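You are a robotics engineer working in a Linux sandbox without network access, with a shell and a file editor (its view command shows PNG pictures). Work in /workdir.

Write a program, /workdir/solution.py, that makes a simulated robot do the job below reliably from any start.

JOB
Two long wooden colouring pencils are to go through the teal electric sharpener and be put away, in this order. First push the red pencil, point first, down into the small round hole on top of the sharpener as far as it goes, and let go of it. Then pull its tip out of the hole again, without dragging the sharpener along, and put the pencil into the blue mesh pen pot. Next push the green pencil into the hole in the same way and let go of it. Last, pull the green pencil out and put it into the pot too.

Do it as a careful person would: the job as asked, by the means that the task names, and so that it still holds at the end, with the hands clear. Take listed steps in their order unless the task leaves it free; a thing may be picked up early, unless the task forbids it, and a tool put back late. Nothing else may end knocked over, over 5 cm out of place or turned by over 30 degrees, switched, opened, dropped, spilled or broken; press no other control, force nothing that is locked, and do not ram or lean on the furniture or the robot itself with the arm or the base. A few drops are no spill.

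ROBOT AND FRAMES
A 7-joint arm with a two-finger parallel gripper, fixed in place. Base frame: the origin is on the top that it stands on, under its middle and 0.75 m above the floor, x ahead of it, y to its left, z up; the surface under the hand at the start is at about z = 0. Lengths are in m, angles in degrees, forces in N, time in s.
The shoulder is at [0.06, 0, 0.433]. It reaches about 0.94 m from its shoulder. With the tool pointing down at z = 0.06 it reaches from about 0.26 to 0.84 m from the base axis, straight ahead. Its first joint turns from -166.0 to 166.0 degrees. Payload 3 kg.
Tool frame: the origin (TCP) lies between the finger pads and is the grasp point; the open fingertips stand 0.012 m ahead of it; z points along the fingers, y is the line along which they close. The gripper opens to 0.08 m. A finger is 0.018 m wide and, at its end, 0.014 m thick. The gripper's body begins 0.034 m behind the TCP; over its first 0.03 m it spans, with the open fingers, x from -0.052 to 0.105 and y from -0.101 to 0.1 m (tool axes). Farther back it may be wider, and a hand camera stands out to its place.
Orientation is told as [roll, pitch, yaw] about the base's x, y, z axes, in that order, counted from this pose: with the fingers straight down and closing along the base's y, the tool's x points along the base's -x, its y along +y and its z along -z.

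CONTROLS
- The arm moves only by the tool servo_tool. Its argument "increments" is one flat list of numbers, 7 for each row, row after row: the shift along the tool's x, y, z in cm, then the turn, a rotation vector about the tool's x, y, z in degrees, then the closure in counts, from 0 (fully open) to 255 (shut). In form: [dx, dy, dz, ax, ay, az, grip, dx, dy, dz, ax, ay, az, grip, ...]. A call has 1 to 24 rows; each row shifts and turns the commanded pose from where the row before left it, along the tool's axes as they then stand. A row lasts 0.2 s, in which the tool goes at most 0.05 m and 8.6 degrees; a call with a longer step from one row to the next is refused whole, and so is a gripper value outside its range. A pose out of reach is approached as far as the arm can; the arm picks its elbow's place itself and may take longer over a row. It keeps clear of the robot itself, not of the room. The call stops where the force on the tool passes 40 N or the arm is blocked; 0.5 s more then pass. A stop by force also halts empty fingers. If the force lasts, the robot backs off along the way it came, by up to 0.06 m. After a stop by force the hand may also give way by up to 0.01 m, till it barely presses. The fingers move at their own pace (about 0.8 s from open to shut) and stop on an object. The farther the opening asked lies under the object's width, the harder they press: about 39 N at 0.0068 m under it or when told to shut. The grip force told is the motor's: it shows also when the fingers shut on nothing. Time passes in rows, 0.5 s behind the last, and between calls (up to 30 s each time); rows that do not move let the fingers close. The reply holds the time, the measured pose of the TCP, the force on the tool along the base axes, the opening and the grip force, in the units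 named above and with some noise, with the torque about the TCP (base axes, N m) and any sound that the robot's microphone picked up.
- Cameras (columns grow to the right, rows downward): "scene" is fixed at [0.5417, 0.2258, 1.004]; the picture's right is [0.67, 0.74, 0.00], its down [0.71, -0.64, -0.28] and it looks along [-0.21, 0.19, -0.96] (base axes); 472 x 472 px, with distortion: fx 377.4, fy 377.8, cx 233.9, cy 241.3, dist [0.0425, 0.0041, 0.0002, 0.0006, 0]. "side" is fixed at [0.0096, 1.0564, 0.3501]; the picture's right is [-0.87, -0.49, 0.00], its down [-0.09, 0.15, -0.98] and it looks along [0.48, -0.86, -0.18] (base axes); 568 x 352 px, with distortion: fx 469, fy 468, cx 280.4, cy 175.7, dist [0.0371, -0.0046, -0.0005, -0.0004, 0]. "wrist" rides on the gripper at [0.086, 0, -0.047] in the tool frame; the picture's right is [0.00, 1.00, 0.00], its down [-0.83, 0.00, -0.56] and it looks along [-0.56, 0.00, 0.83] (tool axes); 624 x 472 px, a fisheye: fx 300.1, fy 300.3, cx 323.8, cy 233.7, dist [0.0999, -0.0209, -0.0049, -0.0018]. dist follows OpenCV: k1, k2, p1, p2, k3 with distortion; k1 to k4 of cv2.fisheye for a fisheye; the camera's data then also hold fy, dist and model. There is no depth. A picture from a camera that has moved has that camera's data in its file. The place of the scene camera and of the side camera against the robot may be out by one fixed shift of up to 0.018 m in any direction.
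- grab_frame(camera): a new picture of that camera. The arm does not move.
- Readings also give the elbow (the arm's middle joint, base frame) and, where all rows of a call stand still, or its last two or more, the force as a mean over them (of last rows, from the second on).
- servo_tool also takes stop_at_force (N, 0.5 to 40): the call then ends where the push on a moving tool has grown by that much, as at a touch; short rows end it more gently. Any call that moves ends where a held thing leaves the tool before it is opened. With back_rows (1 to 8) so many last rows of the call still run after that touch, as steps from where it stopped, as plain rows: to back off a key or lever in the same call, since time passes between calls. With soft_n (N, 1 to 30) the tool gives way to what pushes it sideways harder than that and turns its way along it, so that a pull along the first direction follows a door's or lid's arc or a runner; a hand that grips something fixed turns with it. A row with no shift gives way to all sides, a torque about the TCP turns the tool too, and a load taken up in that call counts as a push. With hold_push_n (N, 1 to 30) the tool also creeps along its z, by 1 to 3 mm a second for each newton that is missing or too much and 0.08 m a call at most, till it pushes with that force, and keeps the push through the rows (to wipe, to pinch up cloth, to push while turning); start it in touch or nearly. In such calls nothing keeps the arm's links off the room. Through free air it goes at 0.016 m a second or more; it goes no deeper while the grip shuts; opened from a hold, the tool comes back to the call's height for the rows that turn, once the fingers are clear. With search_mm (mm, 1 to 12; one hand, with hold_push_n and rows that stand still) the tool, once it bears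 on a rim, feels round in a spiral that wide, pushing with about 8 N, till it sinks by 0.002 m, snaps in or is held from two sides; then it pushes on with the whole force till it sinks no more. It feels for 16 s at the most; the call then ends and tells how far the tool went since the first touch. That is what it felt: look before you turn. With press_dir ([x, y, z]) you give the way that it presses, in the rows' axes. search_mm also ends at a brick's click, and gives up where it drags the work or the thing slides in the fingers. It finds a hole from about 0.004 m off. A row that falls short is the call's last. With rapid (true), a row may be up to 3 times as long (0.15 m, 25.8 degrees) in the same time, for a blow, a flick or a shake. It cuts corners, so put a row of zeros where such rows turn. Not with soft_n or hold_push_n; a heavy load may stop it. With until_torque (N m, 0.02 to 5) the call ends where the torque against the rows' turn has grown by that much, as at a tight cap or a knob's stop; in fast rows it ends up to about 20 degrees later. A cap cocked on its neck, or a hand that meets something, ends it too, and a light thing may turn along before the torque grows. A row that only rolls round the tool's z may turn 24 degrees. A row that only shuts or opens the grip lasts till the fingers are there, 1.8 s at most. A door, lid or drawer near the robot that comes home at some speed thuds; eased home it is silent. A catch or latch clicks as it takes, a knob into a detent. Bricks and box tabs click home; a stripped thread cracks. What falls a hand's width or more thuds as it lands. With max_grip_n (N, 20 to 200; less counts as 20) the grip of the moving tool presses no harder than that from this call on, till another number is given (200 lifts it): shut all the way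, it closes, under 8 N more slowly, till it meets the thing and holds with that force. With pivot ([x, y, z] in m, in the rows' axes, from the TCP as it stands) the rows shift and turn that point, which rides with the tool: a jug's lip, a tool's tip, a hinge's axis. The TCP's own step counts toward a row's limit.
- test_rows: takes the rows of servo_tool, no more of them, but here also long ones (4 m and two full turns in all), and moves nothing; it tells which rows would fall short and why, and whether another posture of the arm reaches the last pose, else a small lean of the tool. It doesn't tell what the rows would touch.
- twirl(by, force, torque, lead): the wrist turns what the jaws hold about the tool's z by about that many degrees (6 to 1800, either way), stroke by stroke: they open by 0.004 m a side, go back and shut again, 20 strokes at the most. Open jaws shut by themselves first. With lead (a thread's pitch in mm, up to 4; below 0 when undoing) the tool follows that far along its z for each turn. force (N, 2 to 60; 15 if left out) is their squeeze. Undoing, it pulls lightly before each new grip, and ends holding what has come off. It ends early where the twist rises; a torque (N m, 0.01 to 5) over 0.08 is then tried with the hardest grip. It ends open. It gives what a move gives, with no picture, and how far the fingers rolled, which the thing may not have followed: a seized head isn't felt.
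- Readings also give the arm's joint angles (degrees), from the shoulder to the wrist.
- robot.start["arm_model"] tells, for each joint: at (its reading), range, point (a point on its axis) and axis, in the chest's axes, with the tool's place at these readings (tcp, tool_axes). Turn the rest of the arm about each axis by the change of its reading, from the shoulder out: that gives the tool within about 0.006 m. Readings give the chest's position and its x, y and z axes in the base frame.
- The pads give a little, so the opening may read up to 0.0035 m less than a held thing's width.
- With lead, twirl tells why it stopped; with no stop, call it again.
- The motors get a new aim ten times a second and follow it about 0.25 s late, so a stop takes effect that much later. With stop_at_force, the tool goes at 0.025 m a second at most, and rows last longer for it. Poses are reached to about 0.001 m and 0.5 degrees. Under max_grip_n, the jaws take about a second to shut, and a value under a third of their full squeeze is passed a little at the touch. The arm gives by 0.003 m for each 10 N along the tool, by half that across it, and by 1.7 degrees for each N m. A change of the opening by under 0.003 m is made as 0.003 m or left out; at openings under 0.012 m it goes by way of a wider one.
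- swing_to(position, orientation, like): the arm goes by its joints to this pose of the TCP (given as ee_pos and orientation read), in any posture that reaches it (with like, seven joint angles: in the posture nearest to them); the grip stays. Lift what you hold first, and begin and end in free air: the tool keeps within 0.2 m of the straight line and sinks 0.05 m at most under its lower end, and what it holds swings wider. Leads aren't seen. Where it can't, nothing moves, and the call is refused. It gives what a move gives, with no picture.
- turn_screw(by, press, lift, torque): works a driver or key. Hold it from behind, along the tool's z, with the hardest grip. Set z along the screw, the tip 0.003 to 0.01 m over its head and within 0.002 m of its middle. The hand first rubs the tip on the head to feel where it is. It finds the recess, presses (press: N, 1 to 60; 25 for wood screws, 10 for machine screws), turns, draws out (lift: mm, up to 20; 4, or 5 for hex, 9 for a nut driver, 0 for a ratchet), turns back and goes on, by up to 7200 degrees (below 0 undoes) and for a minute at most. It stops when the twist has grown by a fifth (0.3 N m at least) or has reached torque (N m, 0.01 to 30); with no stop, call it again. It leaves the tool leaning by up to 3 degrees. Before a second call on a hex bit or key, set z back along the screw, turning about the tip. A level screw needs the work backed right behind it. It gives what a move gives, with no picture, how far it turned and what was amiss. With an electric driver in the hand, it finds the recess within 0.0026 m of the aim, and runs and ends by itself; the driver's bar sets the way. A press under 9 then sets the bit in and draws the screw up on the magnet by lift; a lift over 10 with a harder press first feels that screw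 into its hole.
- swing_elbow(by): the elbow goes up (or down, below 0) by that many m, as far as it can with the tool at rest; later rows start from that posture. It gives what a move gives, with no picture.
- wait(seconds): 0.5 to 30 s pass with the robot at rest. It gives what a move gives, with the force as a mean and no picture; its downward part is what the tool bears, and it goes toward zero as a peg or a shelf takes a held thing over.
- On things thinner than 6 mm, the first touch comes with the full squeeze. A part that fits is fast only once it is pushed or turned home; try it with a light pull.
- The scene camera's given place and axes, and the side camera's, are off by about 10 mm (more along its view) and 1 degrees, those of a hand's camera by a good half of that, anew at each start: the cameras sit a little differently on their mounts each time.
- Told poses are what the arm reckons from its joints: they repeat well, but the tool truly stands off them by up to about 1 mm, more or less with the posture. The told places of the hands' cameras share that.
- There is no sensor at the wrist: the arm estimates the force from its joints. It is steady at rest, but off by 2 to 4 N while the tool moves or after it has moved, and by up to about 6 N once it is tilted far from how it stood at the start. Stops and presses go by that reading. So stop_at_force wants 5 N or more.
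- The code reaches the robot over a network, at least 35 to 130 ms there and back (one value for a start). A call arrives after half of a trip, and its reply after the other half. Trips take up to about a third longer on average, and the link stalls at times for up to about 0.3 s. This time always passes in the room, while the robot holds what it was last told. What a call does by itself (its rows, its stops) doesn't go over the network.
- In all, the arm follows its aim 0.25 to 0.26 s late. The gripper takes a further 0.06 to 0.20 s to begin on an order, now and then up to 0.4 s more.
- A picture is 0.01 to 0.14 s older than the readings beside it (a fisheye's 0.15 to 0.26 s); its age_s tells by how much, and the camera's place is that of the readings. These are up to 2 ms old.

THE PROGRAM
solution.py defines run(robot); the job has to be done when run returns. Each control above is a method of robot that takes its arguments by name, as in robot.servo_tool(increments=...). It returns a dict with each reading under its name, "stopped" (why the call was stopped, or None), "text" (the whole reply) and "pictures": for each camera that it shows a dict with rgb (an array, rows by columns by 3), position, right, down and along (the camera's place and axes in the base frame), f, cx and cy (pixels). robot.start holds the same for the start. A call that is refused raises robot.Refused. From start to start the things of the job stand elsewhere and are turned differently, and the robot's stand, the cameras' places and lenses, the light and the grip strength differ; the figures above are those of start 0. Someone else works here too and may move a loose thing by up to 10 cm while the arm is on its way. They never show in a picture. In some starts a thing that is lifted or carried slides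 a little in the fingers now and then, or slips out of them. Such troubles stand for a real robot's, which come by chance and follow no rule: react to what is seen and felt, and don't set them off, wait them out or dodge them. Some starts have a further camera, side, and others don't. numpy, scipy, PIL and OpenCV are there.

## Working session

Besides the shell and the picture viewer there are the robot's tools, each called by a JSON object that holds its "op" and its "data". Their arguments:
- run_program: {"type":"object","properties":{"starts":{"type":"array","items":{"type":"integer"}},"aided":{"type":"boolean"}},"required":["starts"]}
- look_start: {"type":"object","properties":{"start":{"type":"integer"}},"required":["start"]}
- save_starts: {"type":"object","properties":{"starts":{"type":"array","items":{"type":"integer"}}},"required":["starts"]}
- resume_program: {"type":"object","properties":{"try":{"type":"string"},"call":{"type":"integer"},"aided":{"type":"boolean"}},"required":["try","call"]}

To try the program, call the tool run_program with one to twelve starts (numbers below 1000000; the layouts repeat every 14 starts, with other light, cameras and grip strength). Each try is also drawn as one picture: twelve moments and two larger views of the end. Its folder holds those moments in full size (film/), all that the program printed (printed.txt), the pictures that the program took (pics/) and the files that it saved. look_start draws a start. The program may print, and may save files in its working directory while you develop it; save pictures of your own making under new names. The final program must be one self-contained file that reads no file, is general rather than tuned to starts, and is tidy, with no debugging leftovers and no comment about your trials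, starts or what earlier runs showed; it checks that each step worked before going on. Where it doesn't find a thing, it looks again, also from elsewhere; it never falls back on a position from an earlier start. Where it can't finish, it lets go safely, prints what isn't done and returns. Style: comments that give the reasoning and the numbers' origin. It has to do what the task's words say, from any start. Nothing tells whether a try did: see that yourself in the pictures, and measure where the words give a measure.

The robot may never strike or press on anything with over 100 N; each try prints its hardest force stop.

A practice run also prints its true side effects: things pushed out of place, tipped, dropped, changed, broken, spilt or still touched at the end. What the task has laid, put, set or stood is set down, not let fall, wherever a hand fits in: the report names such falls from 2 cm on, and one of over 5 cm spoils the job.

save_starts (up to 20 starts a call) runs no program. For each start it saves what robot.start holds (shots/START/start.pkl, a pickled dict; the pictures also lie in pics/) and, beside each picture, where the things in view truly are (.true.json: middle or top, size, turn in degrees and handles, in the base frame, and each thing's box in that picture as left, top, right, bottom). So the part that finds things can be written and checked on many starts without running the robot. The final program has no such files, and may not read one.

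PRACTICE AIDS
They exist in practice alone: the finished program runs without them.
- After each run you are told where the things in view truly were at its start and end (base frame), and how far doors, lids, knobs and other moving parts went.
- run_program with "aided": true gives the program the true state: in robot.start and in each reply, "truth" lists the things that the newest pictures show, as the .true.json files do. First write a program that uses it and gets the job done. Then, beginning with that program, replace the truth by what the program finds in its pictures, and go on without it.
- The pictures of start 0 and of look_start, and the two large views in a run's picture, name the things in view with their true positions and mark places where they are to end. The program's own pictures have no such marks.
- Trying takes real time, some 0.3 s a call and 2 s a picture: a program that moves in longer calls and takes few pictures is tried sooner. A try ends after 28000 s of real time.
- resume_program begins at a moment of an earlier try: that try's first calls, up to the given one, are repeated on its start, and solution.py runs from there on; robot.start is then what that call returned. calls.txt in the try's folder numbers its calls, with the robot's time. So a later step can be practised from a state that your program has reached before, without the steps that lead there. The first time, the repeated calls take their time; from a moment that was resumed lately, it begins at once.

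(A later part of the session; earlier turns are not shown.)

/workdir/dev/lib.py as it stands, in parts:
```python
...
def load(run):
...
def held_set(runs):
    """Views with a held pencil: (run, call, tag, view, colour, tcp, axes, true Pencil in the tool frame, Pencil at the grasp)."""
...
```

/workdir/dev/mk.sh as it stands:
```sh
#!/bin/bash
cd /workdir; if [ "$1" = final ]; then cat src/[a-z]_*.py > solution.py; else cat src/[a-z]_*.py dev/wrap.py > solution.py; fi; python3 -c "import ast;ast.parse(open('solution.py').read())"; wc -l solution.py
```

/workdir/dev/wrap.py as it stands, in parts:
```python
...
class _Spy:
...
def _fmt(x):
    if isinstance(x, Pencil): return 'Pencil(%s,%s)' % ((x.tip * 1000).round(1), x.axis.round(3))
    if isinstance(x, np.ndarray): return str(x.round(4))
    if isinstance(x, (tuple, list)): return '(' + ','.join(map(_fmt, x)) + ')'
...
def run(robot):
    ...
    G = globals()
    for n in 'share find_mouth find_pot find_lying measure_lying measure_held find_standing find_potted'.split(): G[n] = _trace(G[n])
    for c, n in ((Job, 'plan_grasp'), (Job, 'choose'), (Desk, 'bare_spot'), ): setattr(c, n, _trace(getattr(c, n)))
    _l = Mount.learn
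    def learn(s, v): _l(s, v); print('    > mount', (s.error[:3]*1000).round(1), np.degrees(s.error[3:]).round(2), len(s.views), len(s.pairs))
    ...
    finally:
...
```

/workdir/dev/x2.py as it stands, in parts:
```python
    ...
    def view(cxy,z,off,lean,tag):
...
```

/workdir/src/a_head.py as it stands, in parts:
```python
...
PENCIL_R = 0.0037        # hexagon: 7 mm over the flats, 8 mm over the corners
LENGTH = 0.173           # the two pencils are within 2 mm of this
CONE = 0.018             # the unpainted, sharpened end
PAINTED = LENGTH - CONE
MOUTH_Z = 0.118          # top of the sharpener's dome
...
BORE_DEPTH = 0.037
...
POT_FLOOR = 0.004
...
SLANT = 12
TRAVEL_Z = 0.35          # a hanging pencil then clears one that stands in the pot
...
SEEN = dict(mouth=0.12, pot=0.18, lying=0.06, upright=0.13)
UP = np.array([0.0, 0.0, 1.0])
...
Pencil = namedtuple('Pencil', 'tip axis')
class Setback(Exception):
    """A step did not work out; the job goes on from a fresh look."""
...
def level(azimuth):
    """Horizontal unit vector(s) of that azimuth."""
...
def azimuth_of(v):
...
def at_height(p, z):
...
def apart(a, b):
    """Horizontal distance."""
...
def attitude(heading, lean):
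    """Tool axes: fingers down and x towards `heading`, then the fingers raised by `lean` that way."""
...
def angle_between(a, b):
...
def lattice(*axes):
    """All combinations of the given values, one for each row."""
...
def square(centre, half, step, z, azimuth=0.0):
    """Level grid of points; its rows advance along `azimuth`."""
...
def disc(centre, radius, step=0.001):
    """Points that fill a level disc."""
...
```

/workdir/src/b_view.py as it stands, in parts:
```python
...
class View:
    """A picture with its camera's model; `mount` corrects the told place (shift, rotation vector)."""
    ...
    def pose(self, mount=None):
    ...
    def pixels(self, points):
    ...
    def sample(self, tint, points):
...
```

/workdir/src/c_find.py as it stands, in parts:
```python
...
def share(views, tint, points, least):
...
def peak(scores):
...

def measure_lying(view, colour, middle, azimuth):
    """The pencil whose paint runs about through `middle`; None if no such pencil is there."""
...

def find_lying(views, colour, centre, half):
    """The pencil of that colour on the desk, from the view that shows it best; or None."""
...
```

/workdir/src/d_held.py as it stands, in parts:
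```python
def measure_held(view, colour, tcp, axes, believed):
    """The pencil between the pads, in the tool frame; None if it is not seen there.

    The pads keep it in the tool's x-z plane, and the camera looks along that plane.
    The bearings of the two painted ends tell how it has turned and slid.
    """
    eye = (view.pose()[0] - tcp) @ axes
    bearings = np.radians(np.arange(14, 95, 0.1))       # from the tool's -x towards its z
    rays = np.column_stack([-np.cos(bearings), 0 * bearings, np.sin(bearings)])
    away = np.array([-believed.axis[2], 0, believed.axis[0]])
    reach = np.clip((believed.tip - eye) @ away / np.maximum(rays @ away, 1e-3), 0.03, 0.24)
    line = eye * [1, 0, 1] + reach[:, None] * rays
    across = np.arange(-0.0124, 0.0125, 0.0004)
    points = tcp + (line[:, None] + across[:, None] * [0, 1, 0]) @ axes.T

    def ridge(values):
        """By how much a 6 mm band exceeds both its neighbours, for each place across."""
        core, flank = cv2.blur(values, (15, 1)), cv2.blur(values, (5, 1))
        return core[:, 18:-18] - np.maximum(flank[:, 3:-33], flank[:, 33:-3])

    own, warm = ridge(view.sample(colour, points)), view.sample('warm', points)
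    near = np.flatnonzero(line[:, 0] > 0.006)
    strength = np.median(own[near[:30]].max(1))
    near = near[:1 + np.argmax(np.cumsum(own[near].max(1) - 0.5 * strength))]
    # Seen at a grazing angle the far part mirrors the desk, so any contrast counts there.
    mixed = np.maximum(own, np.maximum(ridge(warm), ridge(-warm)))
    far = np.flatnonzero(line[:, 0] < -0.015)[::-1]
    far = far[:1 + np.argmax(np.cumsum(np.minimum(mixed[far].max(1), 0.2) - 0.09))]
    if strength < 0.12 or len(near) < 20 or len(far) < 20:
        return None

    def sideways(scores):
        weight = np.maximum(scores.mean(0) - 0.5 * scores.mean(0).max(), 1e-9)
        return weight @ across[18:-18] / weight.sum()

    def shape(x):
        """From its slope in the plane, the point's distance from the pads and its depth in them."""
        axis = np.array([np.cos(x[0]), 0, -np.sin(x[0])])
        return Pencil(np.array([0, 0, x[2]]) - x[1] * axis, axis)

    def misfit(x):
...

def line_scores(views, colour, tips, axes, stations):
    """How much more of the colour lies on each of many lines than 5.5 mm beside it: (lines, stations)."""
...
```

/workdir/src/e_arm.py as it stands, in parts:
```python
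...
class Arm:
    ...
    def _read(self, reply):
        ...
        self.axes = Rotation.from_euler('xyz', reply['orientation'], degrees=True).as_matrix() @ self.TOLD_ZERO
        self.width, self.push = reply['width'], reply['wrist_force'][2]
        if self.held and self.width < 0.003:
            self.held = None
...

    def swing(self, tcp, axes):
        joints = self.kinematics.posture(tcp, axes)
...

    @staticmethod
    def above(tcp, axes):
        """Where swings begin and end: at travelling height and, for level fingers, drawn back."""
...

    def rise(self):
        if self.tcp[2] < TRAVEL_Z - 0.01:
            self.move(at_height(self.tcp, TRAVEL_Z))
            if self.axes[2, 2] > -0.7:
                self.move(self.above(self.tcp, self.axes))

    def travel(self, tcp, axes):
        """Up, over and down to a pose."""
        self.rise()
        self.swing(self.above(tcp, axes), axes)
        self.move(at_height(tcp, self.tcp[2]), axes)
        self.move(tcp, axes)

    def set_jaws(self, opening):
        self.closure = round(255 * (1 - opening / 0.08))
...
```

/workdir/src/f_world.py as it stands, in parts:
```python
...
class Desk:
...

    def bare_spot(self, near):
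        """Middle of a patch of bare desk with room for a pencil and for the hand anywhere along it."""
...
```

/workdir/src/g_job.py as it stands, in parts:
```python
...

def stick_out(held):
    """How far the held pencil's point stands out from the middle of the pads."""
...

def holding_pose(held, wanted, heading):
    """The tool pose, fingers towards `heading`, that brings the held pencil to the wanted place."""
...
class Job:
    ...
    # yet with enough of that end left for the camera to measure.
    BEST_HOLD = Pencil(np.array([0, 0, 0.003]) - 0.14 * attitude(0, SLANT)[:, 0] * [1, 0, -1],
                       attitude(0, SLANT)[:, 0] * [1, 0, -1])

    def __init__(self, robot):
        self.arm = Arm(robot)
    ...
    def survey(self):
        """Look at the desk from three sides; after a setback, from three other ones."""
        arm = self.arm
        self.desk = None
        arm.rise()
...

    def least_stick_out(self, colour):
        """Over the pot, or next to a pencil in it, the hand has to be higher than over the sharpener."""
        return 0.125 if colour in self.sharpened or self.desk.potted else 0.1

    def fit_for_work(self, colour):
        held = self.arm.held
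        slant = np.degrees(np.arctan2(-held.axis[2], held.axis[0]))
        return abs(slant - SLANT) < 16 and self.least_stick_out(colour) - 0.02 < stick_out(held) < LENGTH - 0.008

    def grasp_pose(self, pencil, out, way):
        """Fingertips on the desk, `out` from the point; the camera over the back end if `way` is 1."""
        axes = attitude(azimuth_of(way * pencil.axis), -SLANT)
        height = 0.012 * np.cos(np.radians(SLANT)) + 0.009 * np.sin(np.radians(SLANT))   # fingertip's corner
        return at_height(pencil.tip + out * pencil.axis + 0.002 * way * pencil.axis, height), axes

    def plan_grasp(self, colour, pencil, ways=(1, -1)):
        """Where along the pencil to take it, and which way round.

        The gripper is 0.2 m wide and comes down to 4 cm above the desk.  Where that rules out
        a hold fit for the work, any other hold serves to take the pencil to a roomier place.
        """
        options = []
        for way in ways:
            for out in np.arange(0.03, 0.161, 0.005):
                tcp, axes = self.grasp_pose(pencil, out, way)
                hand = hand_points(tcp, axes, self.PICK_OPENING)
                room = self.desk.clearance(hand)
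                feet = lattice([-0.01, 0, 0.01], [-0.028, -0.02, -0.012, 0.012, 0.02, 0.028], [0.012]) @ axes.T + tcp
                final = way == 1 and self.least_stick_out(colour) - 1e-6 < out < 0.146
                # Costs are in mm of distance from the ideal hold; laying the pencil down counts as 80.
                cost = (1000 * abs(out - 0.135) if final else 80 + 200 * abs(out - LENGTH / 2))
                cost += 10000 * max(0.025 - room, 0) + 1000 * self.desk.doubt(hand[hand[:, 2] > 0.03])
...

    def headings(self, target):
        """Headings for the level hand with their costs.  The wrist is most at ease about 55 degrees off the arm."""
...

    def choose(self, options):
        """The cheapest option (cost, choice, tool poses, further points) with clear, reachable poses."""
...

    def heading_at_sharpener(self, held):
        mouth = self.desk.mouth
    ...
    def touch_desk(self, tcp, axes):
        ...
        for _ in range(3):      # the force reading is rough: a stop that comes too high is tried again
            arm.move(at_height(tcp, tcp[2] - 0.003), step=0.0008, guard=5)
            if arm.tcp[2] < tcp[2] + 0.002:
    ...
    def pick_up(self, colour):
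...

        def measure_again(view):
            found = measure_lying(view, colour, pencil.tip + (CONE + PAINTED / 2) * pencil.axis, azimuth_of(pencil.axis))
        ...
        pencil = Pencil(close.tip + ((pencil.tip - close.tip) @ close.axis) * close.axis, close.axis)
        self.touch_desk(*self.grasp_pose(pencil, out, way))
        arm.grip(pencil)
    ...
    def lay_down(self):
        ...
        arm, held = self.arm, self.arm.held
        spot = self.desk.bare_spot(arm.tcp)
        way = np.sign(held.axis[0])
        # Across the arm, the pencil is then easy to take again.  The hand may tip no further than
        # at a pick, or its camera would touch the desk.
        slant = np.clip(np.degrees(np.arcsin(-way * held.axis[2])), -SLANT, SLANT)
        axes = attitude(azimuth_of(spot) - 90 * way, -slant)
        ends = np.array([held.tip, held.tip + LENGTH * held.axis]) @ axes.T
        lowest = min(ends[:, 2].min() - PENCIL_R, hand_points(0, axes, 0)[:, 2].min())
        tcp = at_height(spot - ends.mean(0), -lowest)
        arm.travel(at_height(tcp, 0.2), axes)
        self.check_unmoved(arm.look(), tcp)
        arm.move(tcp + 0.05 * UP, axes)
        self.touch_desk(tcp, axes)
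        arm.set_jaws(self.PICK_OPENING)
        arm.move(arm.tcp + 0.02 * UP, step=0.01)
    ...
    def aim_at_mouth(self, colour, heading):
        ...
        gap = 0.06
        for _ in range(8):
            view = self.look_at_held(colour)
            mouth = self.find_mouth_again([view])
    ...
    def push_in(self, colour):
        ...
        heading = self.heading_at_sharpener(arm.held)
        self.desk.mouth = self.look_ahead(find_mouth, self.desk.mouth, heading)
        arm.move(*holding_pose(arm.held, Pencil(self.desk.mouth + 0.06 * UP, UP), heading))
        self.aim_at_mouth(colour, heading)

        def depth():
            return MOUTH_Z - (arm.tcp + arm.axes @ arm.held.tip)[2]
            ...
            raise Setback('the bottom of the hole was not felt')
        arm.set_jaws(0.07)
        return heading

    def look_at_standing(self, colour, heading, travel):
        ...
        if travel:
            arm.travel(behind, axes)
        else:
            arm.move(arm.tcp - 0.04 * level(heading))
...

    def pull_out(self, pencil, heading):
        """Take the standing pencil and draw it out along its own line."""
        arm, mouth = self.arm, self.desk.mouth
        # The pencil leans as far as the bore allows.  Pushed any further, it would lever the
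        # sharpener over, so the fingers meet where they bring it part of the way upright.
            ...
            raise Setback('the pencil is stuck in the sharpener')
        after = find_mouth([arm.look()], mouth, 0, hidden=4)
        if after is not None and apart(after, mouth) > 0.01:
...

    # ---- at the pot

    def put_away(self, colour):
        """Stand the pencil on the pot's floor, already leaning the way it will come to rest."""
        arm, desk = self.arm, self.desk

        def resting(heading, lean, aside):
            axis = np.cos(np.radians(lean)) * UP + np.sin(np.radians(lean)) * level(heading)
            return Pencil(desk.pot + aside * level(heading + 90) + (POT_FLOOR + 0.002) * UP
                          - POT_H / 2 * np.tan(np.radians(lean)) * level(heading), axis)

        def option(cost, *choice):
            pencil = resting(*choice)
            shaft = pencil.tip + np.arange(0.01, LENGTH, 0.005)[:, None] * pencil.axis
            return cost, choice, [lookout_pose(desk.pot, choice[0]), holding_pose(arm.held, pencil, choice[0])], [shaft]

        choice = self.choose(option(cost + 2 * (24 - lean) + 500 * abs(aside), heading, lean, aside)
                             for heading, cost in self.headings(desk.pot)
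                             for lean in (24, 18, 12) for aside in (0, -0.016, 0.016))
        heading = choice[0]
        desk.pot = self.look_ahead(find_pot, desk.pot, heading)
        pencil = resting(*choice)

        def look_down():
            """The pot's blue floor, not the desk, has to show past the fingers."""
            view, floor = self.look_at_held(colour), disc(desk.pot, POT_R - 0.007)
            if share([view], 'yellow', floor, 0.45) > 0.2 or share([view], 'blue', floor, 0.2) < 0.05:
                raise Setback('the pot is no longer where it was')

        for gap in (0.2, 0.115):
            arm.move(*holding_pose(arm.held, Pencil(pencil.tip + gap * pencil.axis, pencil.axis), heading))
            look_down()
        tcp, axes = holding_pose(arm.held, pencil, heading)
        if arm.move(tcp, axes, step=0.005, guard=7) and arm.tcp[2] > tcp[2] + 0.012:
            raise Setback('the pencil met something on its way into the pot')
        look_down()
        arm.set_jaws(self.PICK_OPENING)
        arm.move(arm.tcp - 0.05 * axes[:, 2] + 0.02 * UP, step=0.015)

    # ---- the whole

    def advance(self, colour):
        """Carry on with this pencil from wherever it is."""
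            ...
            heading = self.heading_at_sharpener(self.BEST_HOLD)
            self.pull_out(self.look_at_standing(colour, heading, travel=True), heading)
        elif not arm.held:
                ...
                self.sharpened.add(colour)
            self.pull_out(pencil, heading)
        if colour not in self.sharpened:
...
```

```bash
cd /workdir && python3 - <<'E'
s=open('src/d_held.py').read()
b=s.index('def line_scores')
s='''def measure_held(view, colour, tcp, axes, believed):
    """The pencil between the pads, in the tool frame; None if it is not seen there.

    The pads keep it in the tool's x-z plane, and the camera looks along that plane.
    The bearings of the two painted ends tell how it has turned and slid.
    """
    eye = (view.pose()[0] - tcp) @ axes
    bearings = np.radians(np.arange(14, 100, 0.1))      # from the tool's -x towards its z
    rays = np.column_stack([-np.cos(bearings), 0 * bearings, np.sin(bearings)])
    across = np.arange(-0.0088, 0.0089, 0.0004)

    def strip(pencil, tints):
        """For each bearing: the pencil's x, and the tints on and beside it for shifts of up to 3 mm."""
        away = np.array([-pencil.axis[2], 0, pencil.axis[0]])
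        reach = np.clip((pencil.tip - eye) @ away / np.maximum(rays @ away, 1e-3), 0.03, np.linalg.norm(pencil.tip - eye))
        line = eye * [1, 0, 1] + reach[:, None] * rays
        points = tcp + (line[:, None] + across[:, None] * [0, 1, 0]) @ axes.T
        values = np.dstack([view.sample(tint, points) for tint in tints])
        core, flank = (cv2.blur(values, (n, 1)).reshape(values.shape) for n in (11, 3))
        return line[:, 0], core[:, 15:-15], flank[:, 1:-29], flank[:, 29:-1]

    def shape(x):
        """From its slope in the plane, the point's distance from the pads and its depth in them."""
        axis = np.array([np.cos(x[0]), 0, -np.sin(x[0])])
        return Pencil(np.array([0, 0, x[2]]) - x[1] * axis, axis)

    def fit(*ends):
        """The pencil that has its ends at these bearings and is least changed; and the misfit."""
        def misfit(x):
            tip, axis = shape(x)
            rim = 0.0033 * np.array([-axis[2], 0, axis[0]])     # the outline is one edge of each end
            edges = np.array([tip + LENGTH * axis + rim, tip + CONE * axis - rim])[:len(ends)] - eye
            errors = (np.arctan2(edges[:, 2], -edges[:, 0]) - ends) / np.radians([0.4, 0.2])[:len(ends)]
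            return np.r_[errors, (x - start) / [0.1, 0.004, 0.0015]]
        result = least_squares(misfit, start, x_scale=[0.1, 0.01, 0.01])
        return shape(result.x), result.cost

    out = stick_out(believed)
    start = np.array([-np.arcsin(believed.axis[2]), out, believed.tip[2] + out * believed.axis[2]])
    x, core, _, _ = strip(believed, [colour])
    paint, near = core[:, 7, 0], np.flatnonzero(x > 0.004)
    strength = np.percentile(paint[near[:80]], 80)
    if strength < 0.15:
        return None
    back_end = bearings[near[np.argmax(np.cumsum(paint[near] - 0.55 * strength))]]
    rough, _ = fit(back_end)

    # Seen at a grazing angle the far part mirrors the desk, so any colour that differs
    # from both sides counts there - except the red pencil, which may stand behind the green.
    x, core, left, right = strip(rough, ['red', 'green', 'warm'])
    contrast = np.minimum(np.linalg.norm(core - left, axis=-1), np.linalg.norm(core - right, axis=-1))
    contrast *= (colour == 'red') | (core[..., 0] < 0.2)
    far = np.flatnonzero(x < -0.02)[::-1]
    if len(far) < 20:
        return rough
    end = max(peak(np.cumsum(np.minimum(contrast[far], 0.2) - 0.09, 0))[0], 19)
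    pencil, misfit = fit(back_end, bearings[far[end]])
    if misfit > 3:      # clutter behind the far end: the near end alone is good to some 10 mm
        return rough
    # The far end's sideways offset takes up what the calibration has left.
    profile = contrast[far[end - 19:end - 2]].mean(0)
    weight = np.maximum(profile - 0.7 * profile.max(), 1e-9)
    return Pencil(pencil.tip + [0, weight @ across[15:-15] / weight.sum(), 0], pencil.axis)


'''+s[b:]
open('src/d_held.py','w').write(s)
s=open('src/g_job.py').read()
a=s.index('def stick_out'); b=s.index('def holding_pose')
f=s[a:b]; s=s[:a]+s[b:]; open('src/g_job.py','w').write(s)
s=open('src/d_held.py').read(); open('src/d_held.py','w').write(f+s)
E
cat > dev/t.py <<'E'
from lib import *
import sys
S=held_set(sys.argv[1:])
first={}
from collections import defaultdict
E=defaultdict(list)
for run,i,tag,pic,err,col,tcp,R,tip,ax,gid,ln in S:
    if ax[0]<0 or 'survey' in tag or 'lay_down' in tag: continue
    if (run,gid) not in first:
        a=np.array([np.cos(np.radians(12)),0,-np.sin(np.radians(12))]); out=-tip[0]/ax[0]
        first[run,gid]=Job.BEST_HOLD if 'pull_out' in tag else Pencil(np.array([0,0,.0108])-out*a,a)
    bel=first[run,gid]; v=View(pic,err)
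    n=measure_held(v,col,tcp,R,bel)
    if n is None: print(run,i,tag,'NONE'); continue
    first[run,gid]=n
    e=(n.tip-tip*[1,0,1])*1000; al=e@ax; pp=e@[-ax[2],0,ax[0]]
    if max(abs(al),abs(pp))>5 or abs(e[1])>1.5: print(run[4:],i,tag[:22].ljust(22),col[0],'true ang %4.1f along %.1f perp %.1f y %.1f'%(np.degrees(np.arcsin(-ax[2])),al,pp,e[1]))
    E[tag[:14]].append((al,pp,e[1]))
for k,x in E.items(): x=np.array(x); print(k,len(x),'mean',x.mean(0).round(1),'sd',x.std(0).round(1),'max',abs(x).max(0).round(1))
E
cd dev; python3 t.py 009_start{1,2,3,4,6} 008_start0
```

```text
start2 92 put_away/look_ahead:gr r true ang 22.2 along 3.5 perp -5.2 y -2.6
start2 188 put_away/look_ahead:gr g true ang 17.2 along 6.3 perp -0.8 y -0.0
start2 191 put_away:grab_frame    g true ang 17.1 along 6.2 perp -2.0 y 2.0
start2 194 put_away:grab_frame    g true ang 16.7 along 6.1 perp -0.5 y 0.0
start2 211 put_away/look_ahead:gr g true ang 18.1 along 7.5 perp -1.2 y 0.1
start2 214 put_away:grab_frame    g true ang 17.9 along 6.8 perp -0.8 y 0.0
start2 217 put_away:grab_frame    g true ang 17.5 along 6.8 perp -1.0 y 1.4
start2 234 put_away/look_ahead:gr g true ang 22.5 along 8.8 perp -7.6 y -2.6
start2 237 put_away:grab_frame    g true ang 22.0 along 8.9 perp -2.1 y -0.8
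start2 240 put_away:grab_frame    g true ang 22.3 along 9.7 perp -1.9 y -1.0
start2 243 put_away:grab_frame    g true ang 22.1 along 9.9 perp -1.1 y -0.4
start4 91 push_in/look_ahead:gra r true ang 12.0 along -2.8 perp -13.0 y 0.0
start4 119 push_in/look_ahead:gra r true ang 10.9 along -3.3 perp -10.6 y 0.6
start4 251 put_away:grab_frame    g true ang 12.7 along 1.5 perp -10.3 y 2.0
start4 254 put_away:grab_frame    g true ang 12.2 along 0.4 perp -26.7 y -2.5
start6 72 push_in/look_ahead:gra r true ang 13.2 along -0.7 perp -2.9 y -1.8
start6 84 push_in/aim_at_mouth:g r true ang 15.1 along -0.4 perp -5.4 y -0.9
push_in/look_a 13 mean [-0.4 -2.7 -0. ] sd [2.1 4.  0.7] max [ 3.4 13.   1.8]
push_in/aim_at 38 mean [-0.6 -1.4 -0. ] sd [1.8 1.2 0.6] max [3.5 5.4 1.1]
pull_out:grab_ 11 mean [-0.5 -1.6 -0.1] sd [1.9 1.1 0.5] max [3.  2.9 0.8]
put_away/look_ 21 mean [ 1.7 -1.1 -0.4] sd [3.1 2.  0.8] max [8.8 7.6 2.6]
put_away:grab_ 36 mean [ 2.2 -1.7 -0.1] sd [3.5 4.6 0.8] max [ 9.9 26.7  2.5]
```

```bash
cd /workdir && cat > dev/crop.py <<'E'
from lib import *
import sys
tiles=[]
for a in sys.argv[1:]:
    run,i=a.split(':'); 
    for r,j,tag,pic,err,col,tcp,R,tip,ax,gid,ln in held_set([run]):
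        if j!=int(i): continue
        v=View(pic,err); im=pic['rgb'][...,::-1].copy(); u=v.pixels(tcp+R@(tip+CONE*ax)); cx=int(u[0])
        t=cv2.resize(im[290:470,cx-35:cx+35],None,fx=3,fy=3,interpolation=cv2.INTER_CUBIC)
        y=int((u[1]-290+.5)*3); cv2.line(t,(0,y),(30,y),(255,255,255),1); cv2.putText(t,a[-9:],(2,14),0,.5,(0,0,255),1); tiles.append(t)
cv2.imwrite('s.png',np.hstack(tiles))
E
cd dev; python3 crop.py 009_start4:{91,119,251,254} 009_start6:84 009_start2:{92,234}
```

```text
(no output)
```

View /workdir/dev/s.png

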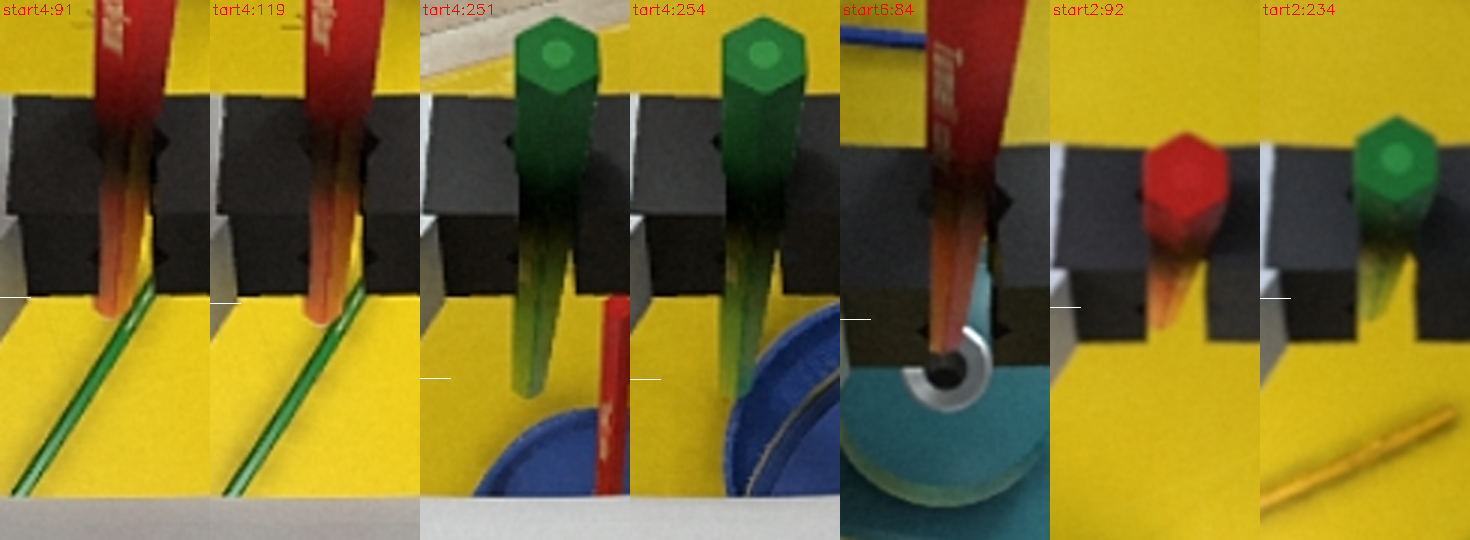

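```bash
cd /workdir && python3 - <<'E'
f='src/d_held.py'; s=open(f).read()
a=s.index("    # Seen at a grazing angle"); b=s.index("    pencil, misfit = fit(back_end")
s=s[:a]+'''    # Seen at a grazing angle the far part mirrors the desk.  So any warm colour that differs
    # from both sides counts there, unless it is that of the other pencil.
    other, least = ('green', 0.05) if colour == 'red' else ('red', 0.2)
    x, core, left, right = strip(rough, ['warm', other, colour])
    contrast = np.minimum(np.linalg.norm(core - left, axis=-1), np.linalg.norm(core - right, axis=-1))
    contrast *= (core[..., 0] > 0.12) & (core[..., 1] < least)
    far = np.flatnonzero(x < -0.02)[::-1]
    end = peak(np.cumsum(np.minimum(contrast[far], 0.16) - 0.08, 0))[0] if len(far) else 0
    if end < 20:
        return rough
'''+s[b:]
open(f,'w').write(s)
E
cd dev; python3 t.py 009_start{1,2,3,4,6} 008_start0
```

```text
start2 92 put_away/look_ahead:gr r true ang 22.2 along 3.5 perp -5.2 y -2.6
start2 188 put_away/look_ahead:gr g true ang 17.2 along 6.3 perp -0.8 y -0.0
start2 191 put_away:grab_frame    g true ang 17.1 along 6.1 perp -2.4 y 2.0
start2 194 put_away:grab_frame    g true ang 16.7 along 6.2 perp -0.0 y 0.1
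start2 211 put_away/look_ahead:gr g true ang 18.1 along 7.4 perp -1.7 y 0.2
start2 214 put_away:grab_frame    g true ang 17.9 along 6.7 perp -1.2 y 0.8
start2 217 put_away:grab_frame    g true ang 17.5 along 6.8 perp -1.0 y 1.4
start2 234 put_away/look_ahead:gr g true ang 22.5 along 8.8 perp -8.0 y -2.6
start2 237 put_away:grab_frame    g true ang 22.0 along 9.3 perp 0.1 y -0.6
start2 240 put_away:grab_frame    g true ang 22.3 along 9.8 perp -1.4 y -0.7
start2 243 put_away:grab_frame    g true ang 22.1 along 9.8 perp -1.1 y -0.4
start4 251 put_away:grab_frame    g true ang 12.7 along 1.5 perp -9.8 y 2.2
start4 254 put_away:grab_frame    g true ang 12.2 along 0.3 perp -26.2 y -2.6
start6 72 push_in/look_ahead:gra r true ang 13.2 along -0.8 perp -3.2 y -2.1
start6 84 push_in/aim_at_mouth:g r true ang 15.1 along -0.3 perp -5.0 y -0.9
push_in/look_a 13 mean [-0.3 -1.3 -0.1] sd [1.9 0.8 0.7] max [3.3 3.2 2.1]
push_in/aim_at 38 mean [-0.5 -1.1 -0. ] sd [1.8 1.3 0.6] max [3.4 5.  1.1]
pull_out:grab_ 11 mean [-0.4 -1.2 -0.1] sd [1.9 1.2 0.5] max [2.9 2.9 0.8]
put_away/look_ 21 mean [ 1.7 -1.1 -0.4] sd [3.  2.  0.8] max [8.8 8.  2.6]
put_away:grab_ 36 mean [ 2.2 -1.4 -0.1] sd [3.5 4.6 0.8] max [ 9.8 26.2  2.6]
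```

```bash
cd /workdir && python3 - <<'E'
f='src/d_held.py'; s=open(f).read()
s=s.replace('''    # Seen at a grazing angle the far part mirrors the desk.  So any warm colour that differs
    # from both sides counts there, unless it is that of the other pencil.
''','''    # Seen at a grazing angle the far part mirrors the desk.  So any warm colour counts there
    # that is no blend of those on its two sides, unless it is that of the other pencil.
''')
s=s.replace('''    contrast = np.minimum(np.linalg.norm(core - left, axis=-1), np.linalg.norm(core - right, axis=-1))
''','''    contrast = np.min([np.linalg.norm(core - left - t * (right - left), axis=-1) for t in np.linspace(0, 1, 21)], 0)
''')
s=s.replace("np.minimum(contrast[far], 0.16) - 0.08","np.minimum(contrast[far], 0.14) - 0.07")
open(f,'w').write(s)
E
cd dev; python3 t.py 009_start{1,2,3,4,6} 008_start0
```

```text
start2 188 put_away/look_ahead:gr g true ang 17.2 along 6.3 perp -1.2 y 0.1
start2 191 put_away:grab_frame    g true ang 17.1 along 6.1 perp -2.4 y 1.9
start2 194 put_away:grab_frame    g true ang 16.7 along 6.3 perp -0.1 y -0.2
start2 211 put_away/look_ahead:gr g true ang 18.1 along 7.5 perp -1.7 y 0.4
start2 214 put_away:grab_frame    g true ang 17.9 along 6.9 perp -0.8 y -0.3
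start2 217 put_away:grab_frame    g true ang 17.5 along 6.7 perp -1.4 y 1.6
start2 234 put_away/look_ahead:gr g true ang 22.5 along 10.3 perp -0.2 y 2.5
start2 237 put_away:grab_frame    g true ang 22.0 along 9.5 perp -0.2 y 0.2
start2 240 put_away:grab_frame    g true ang 22.3 along 9.9 perp -1.4 y -0.7
start2 243 put_away:grab_frame    g true ang 22.1 along 10.0 perp -1.1 y -0.4
start3 185 put_away/look_ahead:gr r true ang 23.4 along 2.6 perp -0.9 y -1.7
start4 251 put_away:grab_frame    g true ang 12.7 along 2.7 perp -2.4 y 1.5
start6 87 push_in/aim_at_mouth:g r true ang 15.2 along -0.9 perp -6.9 y -1.2
push_in/look_a 13 mean [-0.2 -1.1  0.1] sd [1.9 0.6 0.4] max [3.4 2.3 1. ]
push_in/aim_at 38 mean [-0.5 -1.2 -0. ] sd [1.8 1.6 0.6] max [3.4 6.9 1.2]
pull_out:grab_ 11 mean [-0.4 -1.3 -0.1] sd [1.9 1.2 0.5] max [2.9 2.9 0.8]
put_away/look_ 21 mean [ 1.7 -0.7  0. ] sd [3.2 0.8 0.9] max [10.3  2.6  2.5]
put_away:grab_ 36 mean [ 2.4 -0.5 -0. ] sd [3.5 1.1 0.7] max [10.   3.2  1.9]
```

```bash
cd /workdir && grep -A22 "push_in/look_ahead:swing" runs/009_start6/out.txt | head -34 | grep -v find_mouth | cut -c1-140; python3 - <<'E'
import pickle
L=pickle.load(open('runs/009_start6/log.pkl','rb'))
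for i,(tag,r) in enumerate(L[:110]):
    if 'aim_at_mouth:grab' in tag: print(i,[(t['centre'],t['tilt']) for t in r['truth'] if t['name'].startswith('blunt')],[t['top'] for t in r['truth'] if 'mouth' in t['name']])
E
```

```text
  70 push_in/look_ahead:swing_to 120.2 [0.5202, 0.3054, 0.3495] [0.4, 53.9, 143.3] F [-2.4, 3.4, 0.7] w 0.0061  
    > mount [-3.8  1.   6.4] [-0.23  0.2  -0.25] 5 1174
  73 push_in:servo_tool 123.5 [0.589, 0.1794, 0.2907] [-1.1, 78.0, 141.8] F [-2.2, 4.4, 0.7] w 0.0061  
    > measure_held ['red'] Pencil([-103.1    0.4   36.6],[ 0.97  -0.004 -0.245]) 0.0s
    > share ['teal'] 0.000 0.0s
    > share ['yellow'] 0.000 0.0s
  76 push_in/aim_at_mouth:servo_tool 126.2 [0.5876, 0.1793, 0.2417] [-0.3, 76.1, 142.8] F [-2.4, 4.6, 1.6] w 0.0061  
    > measure_held ['red'] Pencil([-1.048e+02  1.000e-01  3.420e+01],[ 0.975 -0.003 -0.22 ]) 0.0s
    > share ['teal'] 0.000 0.0s
    > share ['yellow'] 0.000 0.0s
  79 push_in/aim_at_mouth:servo_tool 128.3 [0.5877, 0.1785, 0.2429] [-1.0, 77.4, 141.8] F [-2.5, 4.4, 1.7] w 0.0061  
    > measure_held ['red'] Pencil([-103.1    0.2   36.7],[ 0.969 -0.005 -0.245]) 0.0s
    > share ['teal'] 0.000 0.0s
    > share ['yellow'] 0.000 0.0s
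  82 push_in/aim_at_mouth:servo_tool 130.4 [0.5875, 0.179, 0.2414] [-2.2, 75.8, 140.7] F [-2.5, 4.0, 1.2] w 0.0061  
    > measure_held ['red'] Pencil([-103.6   -0.3   35.6],[ 0.972 -0.001 -0.235]) 0.0s
    > share ['teal'] 0.000 0.0s
    > share ['yellow'] 0.000 0.0s
--
  156 push_in/look_ahead:swing_to 243.3 [0.5204, 0.3055, 0.3501] [-0.1, 54.1, 143.0] F [-3.1, 2.6, -0.3] w 0.007  
    > mount [-3.8  0.9  6.4] [-0.24  0.2  -0.27] 7 2456
  159 push_in:servo_tool 246.4 [0.5879, 0.179, 0.3149] [1.0, 78.0, 143.7] F [-3.6, 4.9, 2.1] w 0.007  
    > measure_held ['green'] Pencil([-131.6   -1.    37.6],[ 0.979  0.004 -0.202]) 0.0s
    > share ['teal'] 0.000 0.0s
    > share ['yellow'] 0.000 0.0s
  162 push_in/aim_at_mouth:servo_tool 249.1 [0.5874, 0.1789, 0.2693] [0.8, 78.4, 143.9] F [-1.9, 4.4, 2.1] w 0.007  
    > measure_held ['green'] Pencil([-131.7   -0.4   37.1],[ 0.98   0.001 -0.198]) 0.0s
75 [([0.599, 0.171, 0.268], 178)] [[0.596, 0.172, 0.08]]
78 [([0.597, 0.171, 0.218], 180)] [[0.596, 0.172, 0.08]]
81 [([0.598, 0.171, 0.22], 179)] [[0.596, 0.172, 0.08]]
84 [([0.598, 0.171, 0.218], 179)] [[0.596, 0.172, 0.08]]
87 [([0.598, 0.171, 0.219], 179)] [[0.596, 0.172, 0.08]]
90 [([0.598, 0.171, 0.22], 179)] [[0.596, 0.172, 0.08]]
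93 [([0.598, 0.171, 0.218], 180)] [[0.596, 0.172, 0.08]]
```

```bash
cd /workdir && python3 - <<'E'
def sub(f,a,b,n=1):
    s=open(f).read(); assert s.count(a)>=1,(f,a); open(f,'w').write(s.replace(a,b,n))
def cut(f,a,b,new):
    s=open(f).read(); i=s.index(a); j=s.index(b,i) if b else len(s); open(f,'w').write(s[:i]+new+s[j:])

# ---- arm
e='src/e_arm.py'
sub(e,"        self.width, self.push = reply['width'], reply['wrist_force'][2]\n",
      "        self.joints, self.width = np.array(reply['joint angles']), reply['width']\n")
cut(e,"    def swing(self, tcp, axes):","    @staticmethod",'''    def swing(self, tcp, axes, joints=None, splits=2):
        """Go by the joints.  A swing that is refused as too roundabout is made in two halves."""
        joints = self.kinematics.posture(tcp, axes) if joints is None else joints
        if joints is None:
            raise Setback('a pose is out of reach')
        orientation = Rotation.from_matrix(axes @ self.TOLD_ZERO).as_euler('xyz', degrees=True)
        try:
            reply = self.robot.swing_to(position=tcp.tolist(), orientation=orientation.tolist(), like=joints.tolist())
        except self.robot.Refused as refusal:
            if not splits:
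                raise Setback(f'the arm cannot swing there: {refusal}') from None
            half = (self.joints + joints) / 2
            self.swing((self.tcp + tcp) / 2, self.kinematics.forward(half)[1], half, splits - 1)
            self.swing(tcp, axes, joints, splits - 1)
            return
        if self._read(reply):
            raise Setback('the arm was stopped: ' + reply['stopped'])

''')
cut(e,"    @staticmethod\n    def above","    def set_jaws",'''    def rise(self):
        """Up to where swings begin and end."""
        if self.tcp[2] < TRAVEL_Z - 0.01:
            self.move(at_height(self.tcp, TRAVEL_Z))

    def travel(self, tcp, axes):
        """Up, over and down to a pose."""
        self.rise()
        self.swing(at_height(tcp, TRAVEL_Z), axes)
        self.move(tcp, axes)

''')

# ---- lying pencil
c='src/c_find.py'
cut(c,"def measure_lying(","def find_lying(",'''def trace_paint(view, colour, middle, azimuth):
    """Middle, azimuth and length of the thin stripe of paint that runs about through `middle`; or None."""
    along, across = np.arange(-0.14, 0.14, 0.0005), np.arange(-0.012, 0.0121, 0.0005)
    for _ in range(3):
        axis, side = level(azimuth), level(azimuth + 90)
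        paint = view.sample(colour, middle + along[:, None, None] * axis + across[:, None] * side)
        paint -= np.median(paint[:, np.abs(np.abs(across) - 0.008) < 0.0012])
        profile = cv2.blur(paint, (5, 1))[:, np.abs(across) < 0.007].max(1)
        strength = np.percentile(profile, 75)
        first, last = best_run(profile - 0.45 * strength)
        if strength < SEEN['lying'] or last - first < 100:
            return None
        rows = np.arange(first + 10, last - 10)
        weight = np.maximum(paint[rows] - 0.4 * strength, 0) + 1e-9
        offsets = weight @ across / weight.sum(1)
        slope, shift = least_squares(lambda x: np.polyval(x, along[rows]) - offsets, [0, 0],
                                     loss='soft_l1', f_scale=0.0005).x
        halfway = (along[first] + along[last]) / 2
        middle = middle + halfway * axis + (shift + slope * halfway) * side
        azimuth = azimuth + np.degrees(slope)
    width = 0.0005 * np.median((paint[rows] > 0.5 * strength).sum(1))
    return (middle, azimuth, along[last] - along[first]) if width < 0.011 else None


def measure_lying(view, colour, middle, azimuth):
    """The pencil whose paint runs about through `middle`; None if no whole pencil is there."""
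    stripe = trace_paint(view, colour, middle, azimuth)
    if stripe is None or abs(stripe[2] - PAINTED) > 0.025:
        return None
    middle, azimuth, length = stripe

    def wood(axis):
        """Past one end of the paint, bare wood shows against the desk: that is the point."""
        line = middle - (length / 2 + np.arange(0.004, 0.013, 0.0005))[:, None] * axis
        left, on, right = (view.sample('yellow', line + t * level(azimuth + 90)) for t in (-0.008, 0, 0.008))
        return np.abs(on - (left + right) / 2).mean()

    axis = max(level(azimuth), -level(azimuth), key=wood)
    return Pencil(middle - (CONE + PAINTED / 2) * axis, axis)


def follow_lying(view, colour, pencil):
    """A known pencil with its line measured anew; None if it has gone.  One end in the picture is enough."""
    known = pencil.tip + (CONE + PAINTED / 2) * pencil.axis
    stripe = trace_paint(view, colour, known, azimuth_of(pencil.axis))
    if stripe is None:
        return None
    middle, azimuth, length = stripe
    axis = level(azimuth)
    shift = (middle - known) @ axis
    if abs(abs(shift) - abs(PAINTED - length) / 2) > 0.015 or angle_between(axis, pencil.axis) > 6:
        return None
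    return Pencil(middle - (shift + CONE + PAINTED / 2) * axis, axis)


''')

# ---- desk
cut('src/f_world.py',"    def bare_spot(",None,'''    def bare_places(self):
        """Ways to lay a pencil on bare desk, with costs that favour the most open ones."""
        points = square(self.centre, self.HALF, 0.004, PENCIL_R)
        clutter = cKDTree(points[~self.shown('desk', points, 0.4)])
        middles = points[::7, ::7].reshape(-1, 3)
        places = []
        # Turned so against the arm, it can be laid and taken either way round by the last joint.
        for off in (-15, -45, -75, 150, 180):
            axes = level(azimuth_of(middles.T) + off)
            shafts = middles[:, None] + np.linspace(-0.5, 0.5, 15)[:, None] * LENGTH * axes[:, None]
            rooms = clutter.query(shafts, distance_upper_bound=0.1)[0].min(1).clip(max=0.06)
            costs = 1000 * (0.06 - rooms) + 100 * np.abs(np.linalg.norm(middles, axis=1) - 0.55)
            places += [(cost, Pencil(shaft[0], axis))
                       for cost, room, shaft, axis in zip(costs, rooms, shafts, axes) if room > 0.015]
        return sorted(places, key=lambda place: place[0])[:150]


''')

# ---- job
g='src/g_job.py'
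cut(g,"    BEST_HOLD = ","    def __init__",'''    BEST_AXIS = np.array([np.cos(np.radians(SLANT)), 0, -np.sin(np.radians(SLANT))])
    BEST_HOLD = Pencil([0, 0, 0.003] - 0.14 * BEST_AXIS, BEST_AXIS)

''')
cut(g,"    def least_stick_out","    def grasp_pose",'''    def least_stick_out(self, colour):
        """Over the pot, or next to a pencil in it, the hand has to be higher than over the sharpener."""
        return 0.125 if colour in self.sharpened or self.desk.potted else 0.095

    def fit_for_work(self, colour):
        """Turned too far in the fingers, the pencil hides its own point from the camera."""
        held = self.arm.held
        slant = np.degrees(np.arctan2(-held.axis[2], held.axis[0]))
        return (-4 < slant < (30 if colour in self.sharpened else 23)
                and self.least_stick_out(colour) - 0.012 < stick_out(held) < LENGTH - 0.01)

    def choose(self, options, margin=0.015, wariness=200):
        """The cheapest option (cost, choice, tool poses, further points) with clear, reachable poses.

        Each mm by which the hand comes nearer than `margin` to a thing costs 10; with all
        of the hand where no picture has shown free air, it would cost `wariness`.
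        """
        rated = []
        for cost, choice, poses, points in options:
            hand = np.vstack([hand_points(*pose, self.PICK_OPENING) for pose in poses])
            room = self.desk.clearance(np.vstack([hand, *points]))
            if room > margin / 5:
                cost += 10000 * max(margin - room, 0) + wariness * self.desk.doubt(hand[hand[:, 2] > 0.03])
                rated.append((cost, choice, poses))
        for _, choice, poses in sorted(rated, key=lambda option: option[0]):
            if all(self.arm.kinematics.posture(at_height(tcp, z), axes) is not None
                   for tcp, axes in poses for z in {tcp[2], TRAVEL_Z}):
                return choice
        raise Setback('there is no clear way for the hand')

''')
cut(g,"        options = []\n        for way in ways:","    def headings(",'''        def option(out, way):
            tcp, axes = self.grasp_pose(pencil, out, way)
            feet = lattice([-0.01, 0, 0.01], [-0.028, -0.02, -0.012, 0.012, 0.02, 0.028], [0.012]) @ axes.T + tcp
            final = way == 1 and self.least_stick_out(colour) - 1e-6 < out < 0.146
            # Costs are in mm of distance from the ideal hold; laying the pencil down counts as 80.
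            cost = 1000 * abs(out - 0.135) if final else 80 + 200 * abs(out - LENGTH / 2)
            cost += 300 * np.mean(~self.desk.shown('desk', feet * [1, 1, 0], 0.4))
            return cost, (out, way), [(tcp, axes)], []

        return self.choose((option(out, way) for way in ways for out in np.arange(0.03, 0.161, 0.005)), 0.025, 1000)

''')
cut(g,"    def choose(self, options):","    def heading_at_sharpener","")
cut(g,"        def measure_again(view):","        self.touch_desk(*self.grasp_pose",'''        def still_there(found):
            if found is None or apart(found.tip, pencil.tip) > 0.02:
                raise Setback('the pencil is no longer where it was')
            return found

        # Leaning by 34 degrees, the hand has its camera look straight down, from 0.097 m to its side.
        axes = attitude(azimuth_of(way * pencil.axis), 34)
        arm.travel(at_height(pencil.tip + (LENGTH / 2 - 0.045 * way) * pencil.axis, 0.23), axes)
        view = arm.look()
        arm.mount.learn([view])
        pencil = still_there(measure_lying(view, colour, pencil.tip + LENGTH / 2 * pencil.axis, azimuth_of(pencil.axis)))
        self.check_unmoved(view, pencil.tip + out * pencil.axis)
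        out, way = self.plan_grasp(colour, pencil, [way])
        tcp, axes = self.grasp_pose(pencil, out, way)

        arm.move(at_height(tcp, 0.18), axes)
        view = arm.look()
        still_there(follow_lying(view, colour, pencil))
        self.check_unmoved(view, tcp)
        arm.set_jaws(self.PICK_OPENING)
        if arm.move(at_height(tcp, 0.07), axes, guard=10):
            raise Setback('something is in the way above the pencil')
        pencil = still_there(follow_lying(arm.look(), colour, pencil))
''')
sub(g,"step=0.0008, guard=5)","step=0.0005, guard=5)")
cut(g,"        spot = self.desk.bare_spot","        arm.travel(at_height(tcp, 0.2), axes)",'''        way = np.sign(held.axis[0])
        # The hand may tip no further than at a pick, or its camera would touch the desk.
        slant = np.clip(np.degrees(np.arcsin(-way * held.axis[2])), -SLANT, SLANT)

        def option(cost, pencil):
            axes = attitude(azimuth_of(way * pencil.axis), -slant)
            ends = np.array([held.tip, held.tip + LENGTH * held.axis]) @ axes.T
            lowest = min(ends[:, 2].min() - PENCIL_R, hand_points(0, axes, 0)[:, 2].min())
            pose = at_height(pencil.tip - ends[0], -lowest), axes
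            return cost, pose, [pose, self.grasp_pose(pencil, 0.135, 1)], []

        tcp, axes = self.choose((option(*place) for place in self.desk.bare_places()), 0.035, 1000)
''')
sub(g,"        for _ in range(8):\n            view = self.look_at_held","        for _ in range(6):\n            view = self.look_at_held")
cut(g,"        def depth():","        arm.set_jaws(0.07)\n        return heading",'''        aim, axes = arm.tcp, arm.axes

        def sunk(depth):
            """The TCP's place with the point that deep in the hole."""
            return at_height(aim, MOUTH_Z - depth - (axes @ arm.held.tip)[2])

        if arm.move(sunk(0.01), axes, step=0.003, guard=12) and arm.tcp[2] > sunk(0.005)[2]:
            raise Setback('the point has missed the hole')
        # Some 20 mm down, the shaft's shoulder may catch on the bore's edge.  A slow push of
        # about 10 N gets it past; failing that, it is tried again a little to each side.
        for aside in (0 * UP, *(0.0012 * level(heading + np.arange(0, 360, 90)))):
            arm.move(sunk(0.014) + aside, axes, step=0.003, guard=12)
            touched = arm.move(sunk(BORE_DEPTH + 0.016) + aside, axes, step=0.001, guard=16)
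            if not touched:
                raise Setback('the bottom of the hole was not felt')
            if arm.tcp[2] < sunk(BORE_DEPTH - 0.008)[2]:
                break
        else:
            raise Setback('the pencil did not go into the hole')
''')
sub(g,'''            arm.travel(behind, axes)
''','''            self.desk.mouth = self.look_ahead(find_mouth, self.desk.mouth, heading)
            arm.move(behind + 0.03 * UP - 0.03 * level(heading), axes)
''')
cut(g,"        after = find_mouth([arm.look()]","    # ---- at the pot",'''        self.find_mouth_again([self.look_at_held(colour)])

''')
sub(g,"    def pull_out(self, pencil, heading):","    def pull_out(self, colour, pencil, heading):")
sub(g,"        arm, mouth = self.arm, self.desk.mouth\n        # The pencil leans","        arm = self.arm\n        # The pencil leans")
sub(g,"self.pull_out(self.look_at_standing(","self.pull_out(colour, self.look_at_standing(")
sub(g,"self.pull_out(pencil, heading)","self.pull_out(colour, pencil, heading)")
cut(g,"    def put_away(","    # ---- the whole",'''    def put_away(self, colour):
        """Stand the pencil on the pot's floor, leaning a little, so that it settles away from the hand."""
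        arm, desk = self.arm, self.desk

        def standing(heading, lean, aside, height=0.0):
            """The point stays near the pot's middle line, where an error in the hold matters least."""
            axis = np.cos(np.radians(lean)) * UP + np.sin(np.radians(lean)) * level(heading)
            return Pencil(desk.pot + aside * level(heading + 90) - 0.005 * level(heading) + (POT_FLOOR + height) * UP, axis)

        def option(cost, *choice):
            tip, axis = standing(*choice)
            swept = tip + lattice(np.arange(0.01, LENGTH, 0.005), np.arange(0, 0.1, 0.005)) @ [axis, UP]
            return cost, choice, [lookout_pose(desk.pot, choice[0]), holding_pose(arm.held, Pencil(tip, axis), choice[0])], [swept]

        choice = self.choose(option(cost + 2 * (14 - lean) + 500 * abs(aside), heading, lean, aside)
                             for heading, cost in self.headings(desk.pot)
                             for lean in (14, 8) for aside in (0, -0.017, 0.017))
        heading = choice[0]
        desk.pot = self.look_ahead(find_pot, desk.pot, heading)
        self.look_at_held(colour)

        def look_down():
            """The pot's blue floor, not the desk, has to show on both sides of the point's place."""
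            view, tip = self.look_at_held(colour), standing(*choice).tip
            floor = disc(tip, 0.017)
            floor = floor[np.abs((floor - tip) @ level(heading + 90)) > 0.006]
            if share([view], 'yellow', floor, 0.45) > 0.15:
                raise Setback('the pot is no longer where it was')

        for height in (0.18, 0.11):     # clear of a pencil in the pot, then just above the rim
            arm.move(*holding_pose(arm.held, standing(*choice, height), heading))
            look_down()
        tcp, axes = holding_pose(arm.held, standing(*choice), heading)
        arm.move(tcp + 0.11 * UP, axes)
        if arm.move(tcp + 0.012 * UP, axes, step=0.005, guard=7) and arm.tcp[2] > tcp[2] + 0.018:
            raise Setback('the pencil met something on its way into the pot')
        arm.move(tcp - 0.005 * UP, axes, step=0.001, guard=5)
        look_down()
        arm.set_jaws(self.PICK_OPENING)
        arm.move(arm.tcp - 0.05 * axes[:, 2] + 0.02 * UP, step=0.015)

''')
sub('dev/wrap.py',"(Job, 'plan_grasp'), (Job, 'choose'), (Desk, 'bare_spot'), ","(Job, 'choose'), ")
sub('dev/wrap.py',"measure_lying measure_held","measure_lying follow_lying measure_held")
sub('dev/wrap.py',"if isinstance(x, np.ndarray): return str(x.round(4))","if isinstance(x, np.ndarray): return str(x.round(4)).replace('\\n', '')")
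sub('dev/wrap.py',"return 'Pencil(%s,%s)' % ((x.tip * 1000).round(1), x.axis.round(3))","return 'P(%.1f %.1f %.1f | %.3f %.3f %.3f)' % (*x.tip * 1000, *x.axis)")
E
dev/mk.sh; grep -n "above\|\.push\b" src/*.py | grep -v '"""\|#' | head
```

```text
1156 solution.py
src/g_job.py:127:        The gripper is 0.2 m wide and comes down to 4 cm above the desk.  Where that rules out
src/g_job.py:160:            raise Setback('something is in the way above the desk')
src/g_job.py:194:            raise Setback('something is in the way above the pencil')
```

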